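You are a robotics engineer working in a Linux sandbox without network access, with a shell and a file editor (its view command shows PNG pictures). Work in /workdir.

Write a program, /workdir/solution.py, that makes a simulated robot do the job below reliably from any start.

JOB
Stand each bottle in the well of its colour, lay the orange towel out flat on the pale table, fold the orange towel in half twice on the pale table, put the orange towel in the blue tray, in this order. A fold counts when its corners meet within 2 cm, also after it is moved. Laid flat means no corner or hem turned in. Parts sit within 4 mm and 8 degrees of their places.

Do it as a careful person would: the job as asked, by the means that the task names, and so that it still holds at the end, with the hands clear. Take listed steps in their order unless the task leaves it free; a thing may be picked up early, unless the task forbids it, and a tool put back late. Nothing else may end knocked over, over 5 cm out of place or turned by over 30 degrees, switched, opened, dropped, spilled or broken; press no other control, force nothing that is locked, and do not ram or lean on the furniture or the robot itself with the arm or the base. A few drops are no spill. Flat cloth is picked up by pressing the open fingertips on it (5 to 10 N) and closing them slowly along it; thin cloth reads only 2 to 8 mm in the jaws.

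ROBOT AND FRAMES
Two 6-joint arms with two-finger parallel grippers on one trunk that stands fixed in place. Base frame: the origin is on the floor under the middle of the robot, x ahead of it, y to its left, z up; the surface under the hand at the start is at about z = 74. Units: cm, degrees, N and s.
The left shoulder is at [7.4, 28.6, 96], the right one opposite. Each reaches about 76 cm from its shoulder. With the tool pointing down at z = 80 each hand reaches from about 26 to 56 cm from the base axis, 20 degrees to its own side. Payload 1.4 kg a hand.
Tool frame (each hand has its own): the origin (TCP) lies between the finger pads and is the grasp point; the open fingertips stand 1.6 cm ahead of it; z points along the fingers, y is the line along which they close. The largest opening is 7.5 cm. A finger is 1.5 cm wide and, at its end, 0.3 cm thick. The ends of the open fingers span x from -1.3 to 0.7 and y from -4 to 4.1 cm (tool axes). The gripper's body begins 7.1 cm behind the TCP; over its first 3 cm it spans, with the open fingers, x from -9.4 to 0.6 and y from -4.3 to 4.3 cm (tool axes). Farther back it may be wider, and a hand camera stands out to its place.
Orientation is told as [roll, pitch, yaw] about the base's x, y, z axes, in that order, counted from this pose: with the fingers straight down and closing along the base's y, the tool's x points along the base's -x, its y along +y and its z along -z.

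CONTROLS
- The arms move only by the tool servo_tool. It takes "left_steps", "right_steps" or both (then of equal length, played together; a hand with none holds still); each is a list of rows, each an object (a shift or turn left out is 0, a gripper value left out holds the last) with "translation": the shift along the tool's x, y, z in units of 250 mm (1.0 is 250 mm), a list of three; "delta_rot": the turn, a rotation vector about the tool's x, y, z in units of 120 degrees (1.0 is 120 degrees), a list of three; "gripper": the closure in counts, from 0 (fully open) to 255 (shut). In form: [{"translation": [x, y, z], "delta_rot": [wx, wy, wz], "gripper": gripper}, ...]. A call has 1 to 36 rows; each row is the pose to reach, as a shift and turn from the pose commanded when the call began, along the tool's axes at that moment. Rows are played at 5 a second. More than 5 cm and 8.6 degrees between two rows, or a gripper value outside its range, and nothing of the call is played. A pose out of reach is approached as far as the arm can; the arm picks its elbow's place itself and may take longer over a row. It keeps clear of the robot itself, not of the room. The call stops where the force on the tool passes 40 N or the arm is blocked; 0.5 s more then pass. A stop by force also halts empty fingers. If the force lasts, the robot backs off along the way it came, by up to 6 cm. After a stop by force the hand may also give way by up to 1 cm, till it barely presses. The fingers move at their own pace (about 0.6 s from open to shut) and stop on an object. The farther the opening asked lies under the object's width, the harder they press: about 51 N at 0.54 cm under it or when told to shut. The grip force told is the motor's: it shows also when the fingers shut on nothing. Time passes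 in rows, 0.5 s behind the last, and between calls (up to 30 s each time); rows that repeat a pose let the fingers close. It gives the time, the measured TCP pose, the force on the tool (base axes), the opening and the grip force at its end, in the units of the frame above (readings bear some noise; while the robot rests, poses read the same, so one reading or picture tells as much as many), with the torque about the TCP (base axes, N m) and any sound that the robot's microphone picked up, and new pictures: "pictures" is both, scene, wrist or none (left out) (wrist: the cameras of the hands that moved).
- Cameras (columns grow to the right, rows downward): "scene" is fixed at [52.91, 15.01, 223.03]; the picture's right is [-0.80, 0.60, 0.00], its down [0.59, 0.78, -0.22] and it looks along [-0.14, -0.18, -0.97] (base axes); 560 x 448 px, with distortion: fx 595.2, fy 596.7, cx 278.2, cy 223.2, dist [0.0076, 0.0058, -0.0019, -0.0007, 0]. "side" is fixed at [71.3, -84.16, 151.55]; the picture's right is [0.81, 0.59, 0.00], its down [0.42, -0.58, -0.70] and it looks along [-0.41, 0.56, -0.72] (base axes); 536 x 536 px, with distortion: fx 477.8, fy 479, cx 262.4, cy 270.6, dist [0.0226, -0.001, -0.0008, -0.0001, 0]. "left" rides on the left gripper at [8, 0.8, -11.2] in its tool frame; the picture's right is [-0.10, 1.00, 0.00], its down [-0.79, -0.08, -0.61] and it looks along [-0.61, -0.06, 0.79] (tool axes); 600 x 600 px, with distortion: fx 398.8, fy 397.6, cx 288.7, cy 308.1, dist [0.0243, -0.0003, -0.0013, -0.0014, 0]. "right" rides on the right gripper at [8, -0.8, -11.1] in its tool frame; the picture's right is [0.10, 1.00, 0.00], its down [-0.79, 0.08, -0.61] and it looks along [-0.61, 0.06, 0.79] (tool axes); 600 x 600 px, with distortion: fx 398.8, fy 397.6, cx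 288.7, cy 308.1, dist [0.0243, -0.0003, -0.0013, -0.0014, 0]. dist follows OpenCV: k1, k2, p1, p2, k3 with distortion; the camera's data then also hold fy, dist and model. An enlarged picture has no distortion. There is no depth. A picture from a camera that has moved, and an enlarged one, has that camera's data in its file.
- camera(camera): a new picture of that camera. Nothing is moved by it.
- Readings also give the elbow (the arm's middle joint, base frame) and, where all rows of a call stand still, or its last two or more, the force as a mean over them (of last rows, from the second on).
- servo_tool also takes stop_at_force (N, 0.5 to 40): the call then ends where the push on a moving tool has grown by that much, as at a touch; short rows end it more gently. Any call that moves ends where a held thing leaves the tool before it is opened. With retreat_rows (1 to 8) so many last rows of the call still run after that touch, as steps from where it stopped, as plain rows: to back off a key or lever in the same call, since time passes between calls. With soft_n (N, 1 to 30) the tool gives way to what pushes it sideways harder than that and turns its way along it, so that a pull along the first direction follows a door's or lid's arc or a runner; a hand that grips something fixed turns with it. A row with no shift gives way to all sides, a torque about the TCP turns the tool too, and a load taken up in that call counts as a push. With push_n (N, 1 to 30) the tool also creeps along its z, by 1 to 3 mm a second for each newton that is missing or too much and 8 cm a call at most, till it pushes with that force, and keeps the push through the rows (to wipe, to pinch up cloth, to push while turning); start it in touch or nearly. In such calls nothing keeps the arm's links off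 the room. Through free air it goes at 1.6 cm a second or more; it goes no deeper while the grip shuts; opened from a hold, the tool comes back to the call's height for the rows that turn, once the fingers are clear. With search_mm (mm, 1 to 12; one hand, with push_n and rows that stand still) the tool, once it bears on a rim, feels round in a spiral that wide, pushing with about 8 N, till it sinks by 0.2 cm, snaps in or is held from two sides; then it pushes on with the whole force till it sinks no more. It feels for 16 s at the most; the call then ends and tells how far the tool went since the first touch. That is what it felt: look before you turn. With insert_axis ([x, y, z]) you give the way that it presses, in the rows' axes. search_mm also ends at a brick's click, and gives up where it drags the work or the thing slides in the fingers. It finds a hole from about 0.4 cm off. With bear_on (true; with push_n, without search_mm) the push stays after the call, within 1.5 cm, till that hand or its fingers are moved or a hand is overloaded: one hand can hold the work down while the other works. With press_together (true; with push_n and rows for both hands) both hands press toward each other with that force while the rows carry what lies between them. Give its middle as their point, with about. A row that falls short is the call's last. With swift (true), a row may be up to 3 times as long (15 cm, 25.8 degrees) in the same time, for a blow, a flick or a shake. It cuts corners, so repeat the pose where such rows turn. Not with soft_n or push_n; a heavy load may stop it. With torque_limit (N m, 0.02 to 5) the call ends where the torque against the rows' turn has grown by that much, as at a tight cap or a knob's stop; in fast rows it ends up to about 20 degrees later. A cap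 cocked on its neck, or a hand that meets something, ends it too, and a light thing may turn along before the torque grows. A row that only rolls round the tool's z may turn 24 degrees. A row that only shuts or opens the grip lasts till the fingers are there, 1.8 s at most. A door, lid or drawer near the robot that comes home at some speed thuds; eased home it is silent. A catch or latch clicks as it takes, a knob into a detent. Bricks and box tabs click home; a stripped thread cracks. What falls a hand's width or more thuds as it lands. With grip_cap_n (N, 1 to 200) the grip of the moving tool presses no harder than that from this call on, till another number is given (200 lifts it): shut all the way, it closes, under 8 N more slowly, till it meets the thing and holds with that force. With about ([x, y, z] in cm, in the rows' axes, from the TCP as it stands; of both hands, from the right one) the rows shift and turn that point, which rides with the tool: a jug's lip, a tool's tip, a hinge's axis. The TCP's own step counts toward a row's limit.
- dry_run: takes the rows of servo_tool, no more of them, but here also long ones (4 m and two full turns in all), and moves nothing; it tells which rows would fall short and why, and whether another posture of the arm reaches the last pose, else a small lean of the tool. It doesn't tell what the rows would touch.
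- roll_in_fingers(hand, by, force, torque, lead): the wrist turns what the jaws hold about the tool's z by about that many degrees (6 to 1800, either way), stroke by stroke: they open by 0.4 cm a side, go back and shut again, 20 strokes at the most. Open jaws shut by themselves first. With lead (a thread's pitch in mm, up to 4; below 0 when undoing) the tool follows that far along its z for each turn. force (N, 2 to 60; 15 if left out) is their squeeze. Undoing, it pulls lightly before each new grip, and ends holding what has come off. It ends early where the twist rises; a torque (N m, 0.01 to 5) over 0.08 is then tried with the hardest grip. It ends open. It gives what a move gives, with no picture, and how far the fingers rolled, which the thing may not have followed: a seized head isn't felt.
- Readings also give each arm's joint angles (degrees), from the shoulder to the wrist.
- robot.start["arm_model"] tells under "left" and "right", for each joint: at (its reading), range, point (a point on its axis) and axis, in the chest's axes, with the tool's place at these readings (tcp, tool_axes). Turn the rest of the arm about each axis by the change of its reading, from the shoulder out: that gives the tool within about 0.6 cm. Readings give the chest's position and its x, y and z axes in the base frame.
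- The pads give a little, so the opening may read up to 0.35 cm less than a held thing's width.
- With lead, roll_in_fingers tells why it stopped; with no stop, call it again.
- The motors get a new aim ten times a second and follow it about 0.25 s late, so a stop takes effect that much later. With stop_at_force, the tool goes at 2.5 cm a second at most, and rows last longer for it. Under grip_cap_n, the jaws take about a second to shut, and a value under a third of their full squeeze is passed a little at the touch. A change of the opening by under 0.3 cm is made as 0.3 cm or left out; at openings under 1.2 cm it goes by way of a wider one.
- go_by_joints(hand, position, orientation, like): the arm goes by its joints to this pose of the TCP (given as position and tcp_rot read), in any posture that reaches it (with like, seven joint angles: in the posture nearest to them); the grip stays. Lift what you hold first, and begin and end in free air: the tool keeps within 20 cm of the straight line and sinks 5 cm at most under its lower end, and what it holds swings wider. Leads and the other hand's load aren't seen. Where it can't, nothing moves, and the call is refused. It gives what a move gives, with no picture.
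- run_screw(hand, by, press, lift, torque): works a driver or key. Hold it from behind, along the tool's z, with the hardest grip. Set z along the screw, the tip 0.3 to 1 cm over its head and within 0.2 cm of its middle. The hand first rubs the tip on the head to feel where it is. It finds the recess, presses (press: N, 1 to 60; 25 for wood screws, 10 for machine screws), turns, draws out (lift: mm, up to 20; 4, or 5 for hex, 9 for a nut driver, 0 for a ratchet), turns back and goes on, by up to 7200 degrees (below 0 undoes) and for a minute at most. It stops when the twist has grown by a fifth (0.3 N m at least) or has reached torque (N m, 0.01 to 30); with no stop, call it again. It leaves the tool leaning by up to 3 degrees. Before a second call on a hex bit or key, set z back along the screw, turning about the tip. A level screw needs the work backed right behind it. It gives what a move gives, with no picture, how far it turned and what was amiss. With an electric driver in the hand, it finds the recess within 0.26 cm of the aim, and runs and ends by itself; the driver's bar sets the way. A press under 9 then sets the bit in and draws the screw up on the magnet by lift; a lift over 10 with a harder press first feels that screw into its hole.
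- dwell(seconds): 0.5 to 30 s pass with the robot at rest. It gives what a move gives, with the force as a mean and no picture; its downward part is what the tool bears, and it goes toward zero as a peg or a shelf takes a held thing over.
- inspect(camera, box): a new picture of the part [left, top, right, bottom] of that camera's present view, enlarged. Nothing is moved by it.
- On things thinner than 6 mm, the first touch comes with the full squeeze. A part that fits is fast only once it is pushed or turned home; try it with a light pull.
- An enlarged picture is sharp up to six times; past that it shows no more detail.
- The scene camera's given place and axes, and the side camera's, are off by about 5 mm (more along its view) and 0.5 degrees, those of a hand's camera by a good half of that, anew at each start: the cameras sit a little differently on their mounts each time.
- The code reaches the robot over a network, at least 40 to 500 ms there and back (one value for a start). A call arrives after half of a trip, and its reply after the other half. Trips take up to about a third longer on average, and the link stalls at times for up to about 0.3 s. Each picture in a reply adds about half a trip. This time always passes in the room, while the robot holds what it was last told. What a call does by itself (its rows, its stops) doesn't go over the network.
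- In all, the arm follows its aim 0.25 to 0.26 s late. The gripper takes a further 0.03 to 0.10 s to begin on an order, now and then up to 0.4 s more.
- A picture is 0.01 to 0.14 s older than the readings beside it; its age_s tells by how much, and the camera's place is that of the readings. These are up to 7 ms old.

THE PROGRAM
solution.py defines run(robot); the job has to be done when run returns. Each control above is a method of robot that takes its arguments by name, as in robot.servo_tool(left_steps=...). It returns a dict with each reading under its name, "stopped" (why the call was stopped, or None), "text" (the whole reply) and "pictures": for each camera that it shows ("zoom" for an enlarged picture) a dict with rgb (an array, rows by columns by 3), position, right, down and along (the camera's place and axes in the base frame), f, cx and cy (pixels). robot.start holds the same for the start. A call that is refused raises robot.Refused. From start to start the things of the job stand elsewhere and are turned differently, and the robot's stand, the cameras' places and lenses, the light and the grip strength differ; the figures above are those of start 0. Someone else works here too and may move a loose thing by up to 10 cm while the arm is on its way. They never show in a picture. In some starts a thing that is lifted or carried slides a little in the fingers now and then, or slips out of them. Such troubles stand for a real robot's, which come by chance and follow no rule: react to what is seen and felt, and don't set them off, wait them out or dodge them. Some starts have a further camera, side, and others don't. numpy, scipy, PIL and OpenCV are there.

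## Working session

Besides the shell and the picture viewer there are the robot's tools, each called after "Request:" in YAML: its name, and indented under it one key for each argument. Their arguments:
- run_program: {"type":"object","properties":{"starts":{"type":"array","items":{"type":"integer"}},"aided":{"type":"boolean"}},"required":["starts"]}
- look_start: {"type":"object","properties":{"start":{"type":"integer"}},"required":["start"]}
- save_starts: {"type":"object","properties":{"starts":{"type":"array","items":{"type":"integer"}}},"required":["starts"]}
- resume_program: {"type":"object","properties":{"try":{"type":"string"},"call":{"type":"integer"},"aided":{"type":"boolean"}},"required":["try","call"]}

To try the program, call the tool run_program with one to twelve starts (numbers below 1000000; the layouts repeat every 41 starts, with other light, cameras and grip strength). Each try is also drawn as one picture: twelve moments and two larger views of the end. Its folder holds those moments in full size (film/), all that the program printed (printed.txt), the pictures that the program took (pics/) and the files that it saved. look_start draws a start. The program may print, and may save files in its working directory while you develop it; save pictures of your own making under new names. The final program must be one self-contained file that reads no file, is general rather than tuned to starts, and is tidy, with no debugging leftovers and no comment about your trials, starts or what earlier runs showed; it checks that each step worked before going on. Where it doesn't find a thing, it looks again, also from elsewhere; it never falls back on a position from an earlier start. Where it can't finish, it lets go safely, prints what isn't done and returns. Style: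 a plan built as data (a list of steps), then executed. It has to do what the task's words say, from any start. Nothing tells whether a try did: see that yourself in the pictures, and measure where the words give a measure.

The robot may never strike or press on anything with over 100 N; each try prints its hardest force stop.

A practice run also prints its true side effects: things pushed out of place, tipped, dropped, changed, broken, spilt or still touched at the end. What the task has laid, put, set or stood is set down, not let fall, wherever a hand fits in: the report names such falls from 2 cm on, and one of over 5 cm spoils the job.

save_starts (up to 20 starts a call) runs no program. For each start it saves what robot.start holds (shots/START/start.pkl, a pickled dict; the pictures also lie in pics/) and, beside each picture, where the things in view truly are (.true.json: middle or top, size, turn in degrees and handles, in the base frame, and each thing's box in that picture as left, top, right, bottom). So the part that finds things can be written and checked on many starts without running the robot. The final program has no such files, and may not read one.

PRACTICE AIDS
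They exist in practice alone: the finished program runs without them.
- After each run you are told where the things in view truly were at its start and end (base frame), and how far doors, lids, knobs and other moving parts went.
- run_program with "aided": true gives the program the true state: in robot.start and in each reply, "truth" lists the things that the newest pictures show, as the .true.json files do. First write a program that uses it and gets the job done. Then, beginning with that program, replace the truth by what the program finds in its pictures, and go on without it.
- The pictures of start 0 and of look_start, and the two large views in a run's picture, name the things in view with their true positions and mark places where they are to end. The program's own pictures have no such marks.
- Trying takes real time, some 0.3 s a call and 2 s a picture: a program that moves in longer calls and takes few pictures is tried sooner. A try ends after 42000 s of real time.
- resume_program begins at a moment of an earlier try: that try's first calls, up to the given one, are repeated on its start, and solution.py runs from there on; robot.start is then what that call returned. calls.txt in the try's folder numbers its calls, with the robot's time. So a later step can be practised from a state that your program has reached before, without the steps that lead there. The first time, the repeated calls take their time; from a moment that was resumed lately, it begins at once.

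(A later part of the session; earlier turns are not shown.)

View /workdir/viz/a.jpg

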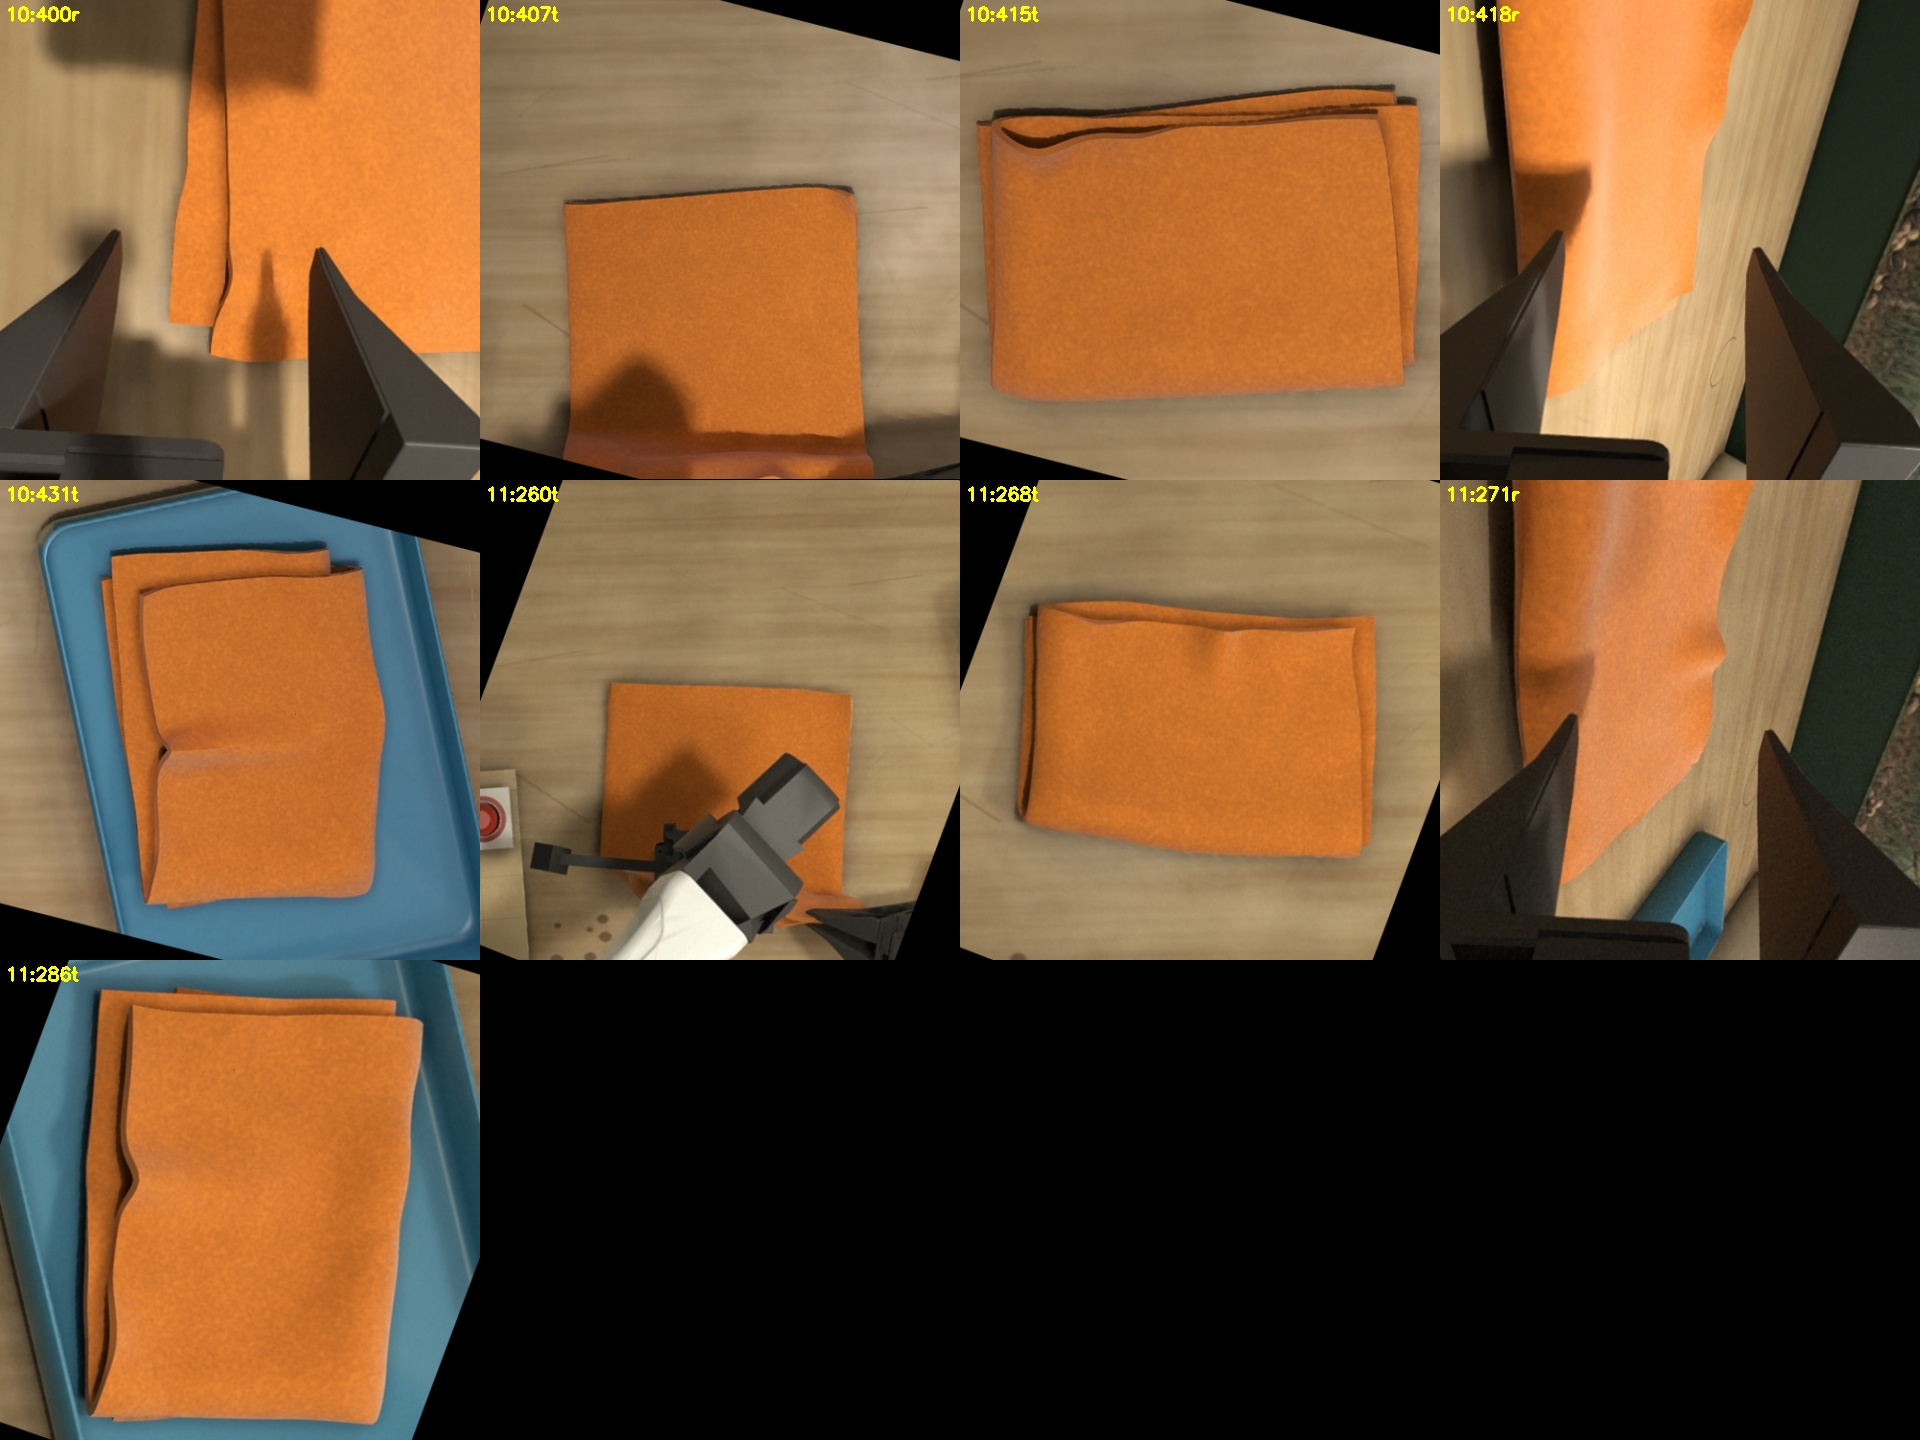

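```bash
cd /workdir && ls -d runs/03[67]* runs/04[0-9]* | tr '\n' ' '; for r in runs/036* runs/037* runs/043*; do echo; echo $r; grep -v "mv \|carry" $r/log.txt | cut -c1-220 | tail -22; done
```

```text
runs/036_start22 runs/037_start22 runs/040_start12 runs/040_start14 runs/040_start16 runs/040_start19 runs/040_start2 runs/040_start25 runs/040_start27 runs/040_start7 runs/041_start25 runs/042_start25 runs/043_start25 runs/044_start25 runs/045_start25 runs/046_start25 runs/047_start25 runs/048_start25 runs/049_start25 
runs/036_start22
[6 0s] holder fit 1943 1943 0.11 [ 0.   -0.1  -0.01  0.    0.12 -0.06]
[6 0s] bottle red [np.float64(1.51), np.float64(0.06), np.float64(0.26)] [26.61 14.4  75.45] [-1.  0.  0.]
[6 0s] bottle purple [np.float64(0.2), np.float64(2.21), np.float64(2.11)] [40.91 13.47 74.9 ] [0. 0. 1.]
[6 0s] bottle yellow [np.float64(0.05), np.float64(1.92), np.float64(1.77)] [29.72 22.55 74.9 ] [0. 0. 1.]
[6 0s] bottle blue [np.float64(0.32), np.float64(2.16), np.float64(1.98)] [29.23 32.54 74.9 ] [0. 0. 1.]
[6 0s] bottle green [np.float64(0.17), np.float64(1.95), np.float64(1.84)] [31.41  7.52 74.9 ] [0. 0. 1.]
[7 0s] tray 0.12 [ 42.99 -52.28  74.  ] 158.92
[8 0s] TOWEL area 349.73 at [ 46.59 -15.63] -6.21 sides [22.85 14.16 22.29 14.76] ragged 0.83 flaws [3.4, 1.4, 0.5, 5.0]
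[8 0s]       TRUE [56.3 -4.9 74.3 54.1 -6.4 77.2 56.6 -6.2 76.  55.7 -4.9 74.9] top 77.9 open 0.27 gaps03,12,01,23 [0.6  2.51 2.66 1.58]
[8 0s] put 0.0 -5.43 [ 0.03  0.29 -0.96]
[16 334s]       TRUE [56.5 -5.  74.3 54.3 -6.3 77.2 56.7 -6.2 76.  55.9 -4.9 74.9] top 81.5 open 0.23 gaps03,12,01,23 [0.61 2.4  2.56 1.53]
[19 338s]       TRUE [ 55.1 -15.6  80.7  54.3 -12.2  84.3  58.1 -13.   85.4  56.8 -14.1  83.1] top 105.7 open 0.09 gaps03,12,01,23 [2.27 3.88 3.49 1.7 ]
[22 344s]       TRUE [ 52.7 -61.4  80.   55.8 -62.7  84.6  53.8 -66.   85.7  53.2 -63.6  82.8] top 105.5 open 0.09 gaps03,12,01,23 [2.26 3.86 3.36 2.47]
[25 348s]       TRUE [ 51.4 -56.4  74.7  54.6 -57.8  76.   51.  -60.7  75.4  51.2 -58.9  74.7] top 90.4 open 0.17 gaps03,12,01,23 [2.51 4.62 3.49 1.81]
[28 352s]       TRUE [ 50.8 -56.6  74.7  52.6 -57.   77.3  50.8 -60.8  75.4  50.7 -58.9  74.8] top 81.1 open 0.26 gaps03,12,01,23 [2.3  4.2  1.84 1.9 ]
[33 359s] tray 0.13 [ 42.99 -52.26  74.  ] 159.0
[34 359s] TOWEL area 359.27 at [ 41.82 -50.17] -18.57 sides [14.06 21.15 16.99 21.64] ragged 1.27 flaws [0.9, 1.1, 23.9, 2.9, 1.8]
[34 359s]       TRUE [ 50.9 -56.6  74.7  52.6 -57.   77.3  50.8 -60.8  75.3  50.7 -58.9  74.7] top 78.6 open 0.29 gaps03,12,01,23 [2.31 4.2  1.75 1.9 ]

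runs/037_start22
[6 0s] holder fit 1956 1956 0.11 [ 0.   -0.1  -0.01  0.    0.14 -0.08]
[6 0s] bottle red [np.float64(1.52), np.float64(0.06), np.float64(0.27)] [26.6  14.46 75.45] [-1. -0.  0.]
[6 0s] bottle purple [np.float64(0.19), np.float64(2.2), np.float64(2.08)] [40.92 13.46 74.9 ] [0. 0. 1.]
[6 0s] bottle yellow [np.float64(0.05), np.float64(1.9), np.float64(1.71)] [29.72 22.56 74.9 ] [0. 0. 1.]
[6 0s] bottle blue [np.float64(0.34), np.float64(2.17), np.float64(2.0)] [29.23 32.56 74.9 ] [0. 0. 1.]
[6 0s] bottle green [np.float64(0.15), np.float64(1.94), np.float64(1.83)] [31.43  7.52 74.9 ] [0. 0. 1.]
[7 0s] tray 0.13 [ 42.99 -52.26  74.  ] 159.01
[8 0s] TOWEL area 349.46 at [ 46.58 -15.63] -6.14 sides [22.81 14.15 22.28 14.8 ] ragged 0.85 flaws [3.3, 1.5, 0.5, 30.4, 1.4]
[8 0s]       TRUE [56.3 -4.9 74.3 54.1 -6.4 77.2 56.6 -6.2 76.  55.7 -4.9 74.9] top 77.9 open 0.27 gaps03,12,01,23 [0.6  2.51 2.66 1.58]
[8 0s] put 0.95 -7.5 [ 0.36 -0.33 -0.87]
[16 336s]       TRUE [53.3 -6.5 75.6 53.1 -9.7 81.4 55.9 -8.8 80.6 53.4 -6.6 76.9] top 81.4 open 0.24 gaps03,12,01,23 [0.14 2.94 3.21 3.33]
[19 340s]       TRUE [ 51.  -12.8  99.3  51.6 -17.7 103.9  54.3 -16.7 103.   50.9 -13.1 100. ] top 104.9 open 0.07 gaps03,12,01,23 [0.32 2.88 4.94 4.95]
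[22 346s]       TRUE [ 54.7 -51.4  95.9  57.4 -50.8 102.7  56.8 -48.  100.4  54.6 -51.4  96.8] top 103.3 open 0.1 gaps03,12,01,23 [0.1  2.86 2.77 4.05]
[25 349s]       TRUE [ 44.  -49.1  82.3  47.9 -47.5  88.4  47.  -45.1  86.   44.1 -49.1  83.4] top 91.0 open 0.17 gaps03,12,01,23 [0.1  2.56 4.22 4.94]
[28 352s]       TRUE [ 36.4 -44.8  74.7  38.3 -43.7  79.5  37.5 -41.7  76.3  35.9 -44.5  75. ] top 81.6 open 0.25 gaps03,12,01,23 [0.58 2.15 2.2  3.22]
[33 361s] tray 0.13 [ 43.   -52.26  74.  ] 159.01
[34 361s] TOWEL area 336.34 at [ 40.55 -53.96] -29.89 sides [15.01 22.26 13.89 20.32] ragged 1.54 flaws [1.3, 1.1, 13.7, 7.5, 0.4]
[34 361s]       TRUE [ 36.9 -43.1  74.7  35.8 -43.1  77.8  37.  -41.6  75.3  36.1 -42.6  75.1] top 78.6 open 0.26 gaps03,12,01,23 [0.94 1.92 1.1  1.35]

runs/043_start25
[6 0s] holder fit 1957 1957 0.11 [-0.1  -0.01 -0.    0.    0.03  0.07]
[6 0s] bottle red [np.float64(0.29), np.float64(2.2), np.float64(2.08)] [29.65 25.86 74.9 ] [0. 0. 1.]
[6 0s] bottle purple [np.float64(1.68), np.float64(0.06), np.float64(0.26)] [24.19 27.42 75.45] [-1.   -0.06  0.  ]
[6 0s] bottle yellow [np.float64(1.96), np.float64(0.04), np.float64(0.24)] [31.87 14.98 76.35] [-0.54  0.84  0.  ]
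[6 0s] bottle blue [np.float64(1.59), np.float64(0.11), np.float64(0.26)] [24.81 14.48 75.45] [-0.99 -0.12  0.  ]
[6 0s] bottle green [np.float64(0.09), np.float64(1.86), np.float64(2.06)] [30.2  34.83 74.9 ] [0. 0. 1.]
[7 0s] tray 0.26 [ 40.88 -44.63  74.  ] 167.13
[8 0s] TOWEL area 347.55 at [49.4  -8.31] 6.63 sides [22.4  14.65 23.02 14.11] ragged 0.81 flaws [2.0, 0.4, 2.7, 0.9]
[8 0s]       TRUE [ 58.1 -19.3  75.6  57.  -18.4  75.   57.1 -18.8  74.3  56.2 -18.5  77.3] top 77.5 open 0.27 gaps03,12,01,23 [2.06 0.41 1.42 0.95]
[8 0s] put 30.06 2.82 [ 0.03  0.79 -0.61]
[17 237s]       TRUE [ 57.4 -18.3  77.9  56.3 -17.6  76.6  56.2 -18.2  75.1  55.6 -17.1  79.3] top 79.3 open 0.26 gaps03,12,01,23 [2.16 0.61 1.3  1.25]
[20 242s]       TRUE [ 53.4  -9.3 103.6  53.1  -9.  101.9  47.1 -12.5  83.1  53.4  -5.  104.4] top 104.4 open 0.13 gaps03,12,01,23 [4.3  6.95 0.42 9.79]
[22 248s]       TRUE [ 51.4 -54.8  98.5  51.5 -53.9  97.1  49.5 -51.2  81.9  53.5 -53.5  99.7] top 99.7 open 0.12 gaps03,12,01,23 [2.47 3.36 0.91 4.61]
[24 252s]       TRUE [ 41.7 -52.   89.7  41.9 -51.   88.3  42.6 -47.3  74.7  43.8 -50.7  90.9] top 90.9 open 0.19 gaps03,12,01,23 [2.47 3.77 1.02 3.61]
[27 256s]       TRUE [ 30.6 -49.1  77.6  31.3 -48.3  76.3  39.5 -47.2  74.7  32.8 -48.2  79.2] top 79.2 open 0.28 gaps03,12,01,23 [2.38 8.27 1.06 6.77]
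[31 262s] tray 0.29 [ 40.89 -44.61  74.  ] 167.2
[32 262s] TOWEL area 359.71 at [ 43.03 -44.4 ] -18.41 sides [15.14 21.79 12.87 21.42] ragged 3.51 flaws [0.4, 0.6, 5.1, 3.7]
[32 262s]       TRUE [ 29.7 -48.9  75.5  30.7 -48.2  74.8  39.5 -47.2  74.7  30.3 -47.3  76.9] top 78.1 open 0.29 gaps03,12,01,23 [1.71 8.86 1.22 9.2 ]
```

```bash
cd /workdir; ls; wc -l src/*.py; cat src/p7_cloth.py
```

```text
dev
pics
runs
shots
solution.py
src
src_bak050
src_bak055
src_bak056
src_bak058
src_bak059
src_bak060
src_bak061
src_bak062
src_bak063
src_bak066
src_bak068
src_bak069
src_bak070
src_bak071
src_bak072
start0
viz
     1 src/all.py
    77 src/dbg.py
    22 src/e1.py
    22 src/e2.py
    26 src/e3.py
    74 src/lib0.py
   105 src/old_p6.py
   516 src/p1_base.py
   195 src/p2_reach.py
   150 src/p3_calibrate.py
   291 src/p4_see.py
   334 src/p5_bottles.py
   106 src/p6_towel_see.py
   205 src/p7_cloth.py
   662 src/p8_towel.py
    89 src/p9_job.py
    23 src/pat.py
    13 src/res.py
    57 src/t1.py
    14 src/t10.py
    11 src/t11.py
    23 src/t12.py
    29 src/t13.py
     5 src/t14.py
     9 src/t15.py
    19 src/t16.py
     7 src/t17.py
     5 src/t18.py
     5 src/t19.py
    27 src/t2.py
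    30 src/t20.py
    26 src/t21.py
    42 src/t22.py
    40 src/t23.py
    38 src/t24.py
    21 src/t25.py
    19 src/t26.py
    19 src/t27.py
    22 src/t28.py
     5 src/t29.py
    40 src/t3.py
    15 src/t30.py
    42 src/t4.py
    40 src/t5.py
    35 src/t6.py
    37 src/t7.py
    19 src/t8.py
    15 src/t9.py
     2 src/tb.py
    29 src/tcommon.py
    18 src/te.py
    30 src/tfold.py
    51 src/tl.py
     2 src/tt.py
     2 src/tv.py
     7 src/var.py
  3768 total
# ---------------------------------------------------------------- handling cloth

EMPTY_JAWS = 0.03
SPLAY = 36.0
TILTS = combinations(*[range(-105, 106, 15)] * 3).T
TILTS = TILTS[norm(TILTS) <= 106]
PLATE_BERTH = OWN_BODY[0]._replace(rounding=1.5)

# One finger pins the cloth at the anchor. The other starts outside it, lower by the tilt, and
# sweeps along the bearing inward. Without drift, both sweep toward each other.
Pinch = namedtuple("Pinch", "anchor inward opening tilt drift", defaults=[1])


def best_pair(poses, costs):
    """The least cost for one or both hands, and the pose or row of poses that each takes for it."""
    if len(poses) == 1:
        (hand, total), = costs.items()
        return total.min(), {hand: chosen(poses[hand], total.argmin())}
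    few = {hand: np.argsort(costs[hand])[:90] for hand in HANDS}
    (left, radii), (right, _) = (arm_balls(hand, chosen(poses[hand], few[hand]), HAND_ROOM)
                                 for hand in HANDS)
    gap = norm(left[:, None, ..., :7, None, :] - right[..., None, :7, :]) - radii[:7, None] - radii[:7]
    total = (costs["left"][few["left"], None] + costs["right"][few["right"]]
             + tightness(gap.reshape(*gap.shape[:2], -1).min(-1)))
    picks = np.unravel_index(total.argmin(), total.shape)
    return total.min(), {hand: chosen(poses[hand], few[hand][k]) for hand, k in zip(HANDS, picks)}


def to_inner_finger(pinch, R):
    return R[..., 1] * np.sign(R[..., 1] @ heading(pinch.inward))[..., None]


def closed_to(pinch, pose, width):
    """The pose at which jaws that have closed to this width keep to the anchor and to the table."""
    drift = pinch.drift * (pinch.opening - width) / 2
    return shifted(pose, drift * to_inner_finger(pinch, pose.R) * [1, 1, -1])


def plan_pinches(rig, pinches, obstacles, freedom, then=None, yaws=(90, -90), leans=range(-36, 43, 6),
                 play=20):
    """The cost and the hands' poses for their pinches.

    freedom tells how far the jaws may turn. then gives each hand a motion that is to follow, and
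    play how far they may turn during that.
    """
    off, flip, lean = combinations(freedom * np.arange(-2, 3) / 1.5, yaws, leans)
    poses, costs, obstacles = {}, {}, obstacles + [PLATE_BERTH]
    for hand, pinch in pinches.items():
        R = (attitude(pinch.inward + flip + off, 0, -np.sign(flip) * pinch.tilt)
             @ turn_by(np.outer(lean, [0, -1, 0])))
        tips = pinch.anchor - pinch.opening / 2 * to_inner_finger(pinch, R)
        # A leaning finger stands on one corner of its end.
        tips += 0.5 * R[..., 0] * np.clip(3 * R[:, 2:, 0], -1, 1)
        poses[hand] = low = tip_pose(tips, R)
        other = rig.arms[opposite(hand)].aim if len(pinches) == 1 else None
        costs[hand] = (off / freedom) ** 2 + (lean / 25) ** 2 + sum(
            awkwardness(rig, hand, pose, obstacles, opening, other) / 2.5 for pose, opening in (
                (aloft(low), pinch.opening), (shifted(low, 7 * UP), pinch.opening),
                (low, pinch.opening), (closed_to(pinch, low, 1.0), 1.0)))
        if then:
            later = awkwardness(rig, hand, joined(then[hand], low), obstacles)
            change = np.hypot(np.subtract.outer(off + flip, off + flip), np.subtract.outer(lean, lean))
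            costs[hand] += np.minimum((later + (change / play) ** 2).min(1), 30)
    return best_pair(poses, costs)


def hover(rig, poses, obstacles, opening):
    """Bring open hands a little over their poses, from above."""
    approach(rig, {hand: aloft(pose) for hand, pose in poses.items()}, obstacles, opening=opening)
    rig.travel({hand: [shifted(pose, z * UP) for z in (7, 5)] for hand, pose in poses.items()})


def gather(rig, pinches, poses):
    """Press open fingertips on the cloth, and close them along it."""
    opening = pinches[next(iter(poses))].opening
    widths = np.r_[[opening] * 4, np.arange(opening, 1.2, -0.5), 0]
    # Rows in which a hand stands still would each wait for the fingers.
    ways = {hand: [shifted(closed_to(pinches[hand], pose, width), 0.12 * (1 - k % 2) * pose.R[:, 0])
                   for k, width in enumerate(widths)] for hand, pose in poses.items()}
    down = unit(sum(-UP @ pose.R for pose in poses.values()))
    pressing = {"push_n": 6, "insert_axis": down.tolist()}
    stopped = rig.move(ways, opening=widths, **pressing)
    if stopped and all(rig.arms[hand].opening > opening - 1 for hand in poses):
        stopped = rig.move(ways, opening=widths, loaded=True)
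    if stopped:
        rig.set_jaws(poses, 0.0, **pressing)


def pinch_cloth(rig, pinches, poses, together=False, lift=3.5):
    """Pinch cloth up from above; gives the point of it that each hand pinned."""
    rig.travel({hand: [shifted(pose, z * UP) for z in (2.5, 1, 0)] for hand, pose in poses.items()},
               loaded=True)
    for group in [poses] if together else [{hand: pose} for hand, pose in poses.items()]:
        gather(rig, pinches, group)
    pinned = {hand: rig.arms[hand].tip for hand in poses}
    rig.travel({hand: [Pose(rig.arms[hand].pose.p + lift * UP, pose.R)]
                for hand, pose in poses.items()}, speed=8)
    check_hold(rig, poses)
    return pinned


def holding(rig):
    return [hand for hand, arm in rig.arms.items() if EMPTY_JAWS < arm.opening < 3]


def check_hold(rig, hands):
    for hand in hands:
        if hand not in holding(rig):
            raise Trouble(f"the {hand} hand holds no cloth")


def pursue(rig, ways, **options):
    """Lead hands through their waypoints, going on where a pose between two of them falls short."""
    hand = next(iter(ways))
    for _ in range(4):
        path = stacked([rig.arms[hand].aim] + ways[hand]).p
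        stopped = rig.move(ways, **options)
        if stopped != OUT_OF_REACH:
            break
        away = norm(path - rig.arms[hand].pose.p)
        passed = np.argmin(away[:-1] + away[1:] - norm(np.diff(path, axis=0)))
        ways = {name: way[passed:] for name, way in ways.items()}
    return stopped


def carry(rig, stations, obstacles, pitching=0.5, **options):
    """Lead held cloth through stations.

    A station is ({hand: the fingertip's place with the tool's axes}, how far these may turn).
    pitching is what a turn about the line between the hands costs, as against other turns.
    """
    poses = {hand: arm.aim for hand, arm in rig.arms.items()}
    ways, obstacles = {hand: [] for hand in stations[0][0]}, obstacles + [PLATE_BERTH]
    for tips, freedom in stations:
        between = unit(tips["left"].p - tips["right"].p) if len(tips) > 1 else np.zeros(3)
        tilts = TILTS @ turn("z", -bearing(between))
        turned = (norm(tilts) ** 2 + (pitching - 1) * (tilts @ between) ** 2) / freedom ** 2
        choices, costs = {}, {}
        for hand, tip in tips.items():
            choices[hand] = tip_pose(tip.p, turn_by(tilts) @ tip.R)
            motion = norm(inverse(hand, choices[hand]) - inverse(hand, poses[hand]))
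            other = None if len(tips) > 1 else poses[opposite(hand)]
            costs[hand] = (turned + (motion / 120) ** 2
                           + awkwardness(rig, hand, choices[hand], obstacles, other=other))
        cost, best = best_pair(choices, costs)
        dbg("  carry", [(h[0], tips[h].p, turn_vector(best[h].R @ tips[h].R.T).round()) for h in tips], cost)  #dbg
        if np.isinf(cost):
            raise Trouble("the cloth cannot be carried there")
        poses.update(best)
        for hand in tips:
            ways[hand].append(best[hand])
    stopped = pursue(rig, ways, loaded=len(ways) > 1, **options)
    if stopped and (stopped == OUT_OF_REACH or "stop_at_force" not in options):
        raise Trouble(stopped)
    check_hold(rig, ways)


def station(yaws, line, ahead, height, span, splay, freedom, lean=0.0):
    """Hands over a line on the table; splay turns their jaws toward the corners' diagonals.

    ahead, height, splay and lean are for both hands alike, or pairs for the left and the right one.
    """
    rows = np.transpose(np.broadcast_arrays(ahead, [span / 2, -span / 2], height, splay, lean))
    return {hand: Pose(placed(line, row[:3]),
                       line.R @ turn("y", -row[4]) @ attitude(yaws[hand] + HANDS[hand] * row[3]))
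            for hand, row in zip(HANDS, rows) if hand in yaws}, freedom


def paired(hand, own, other):
    """A hand's own value and the other hand's, as a pair for the left and the right one."""
    return (own, other) if hand == "left" else (other, own)


def yaw_to_cloth(pinch, pose):
    return 90 * np.sign(wrapped(yaw_of(pose.R) - pinch.inward))


def let_go(rig, outward, obstacles, dabs=()):
    """Open the jaws with the inner fingers at rest, and leave each the way that its hem points.

    On their way these fingers dab the hem down, at the given distances.
    """
    aims, widths = {hand: rig.arms[hand].aim for hand in outward}, np.arange(1.5, 5.6)

    def leg(hand, width, along, rise):
        aim = aims[hand]
        drift = aim.R[:, 1] * np.sign(aim.R[:, 1] @ outward[hand])
        pose = shifted(aim, drift * (width - 0.5) / 2 + along * outward[hand] + rise * UP)
        lowest = placed(pose, FINGERTIP)[2] - abs(drift[2]) * width / 2
        return shifted(pose, max(TABLE_Z + 0.9 - lowest, 0) * UP)

    def room_along(hand, way):
        return min(clearance(hand, stacked(way), obstacles + [PLATE_BERTH], widths[-1]).min(), 0.3)

    rig.move({hand: [leg(hand, w, 0, 0) for w in widths] for hand in aims}, opening=widths, loaded=True)
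    # A hem that is to be dabbed at its very end is first left free to spring open.
    path = [(0, 2.2), (dabs[0] - 1, 1)] if dabs and dabs[0] > 1 else []
    path += [(at + 0.2 * k, rise) for at in dabs for k, rise in enumerate((0.2, -1.1, -1.1, 0.3))]
    path += [(dabs[-1] + 1, 2), (dabs[-1] + 1.2, 4)] if dabs else [(0.6, 0.3), (1, 2), (1.5, 4)]
    rig.move({hand: max(([leg(hand, widths[-1], share * along, rise) for along, rise in path]
                         for share in (1, 0.5, 0)), key=partial(room_along, hand)) for hand in aims},
             speed=8, loaded=True)
    raise_hands(rig, obstacles, outward)
```

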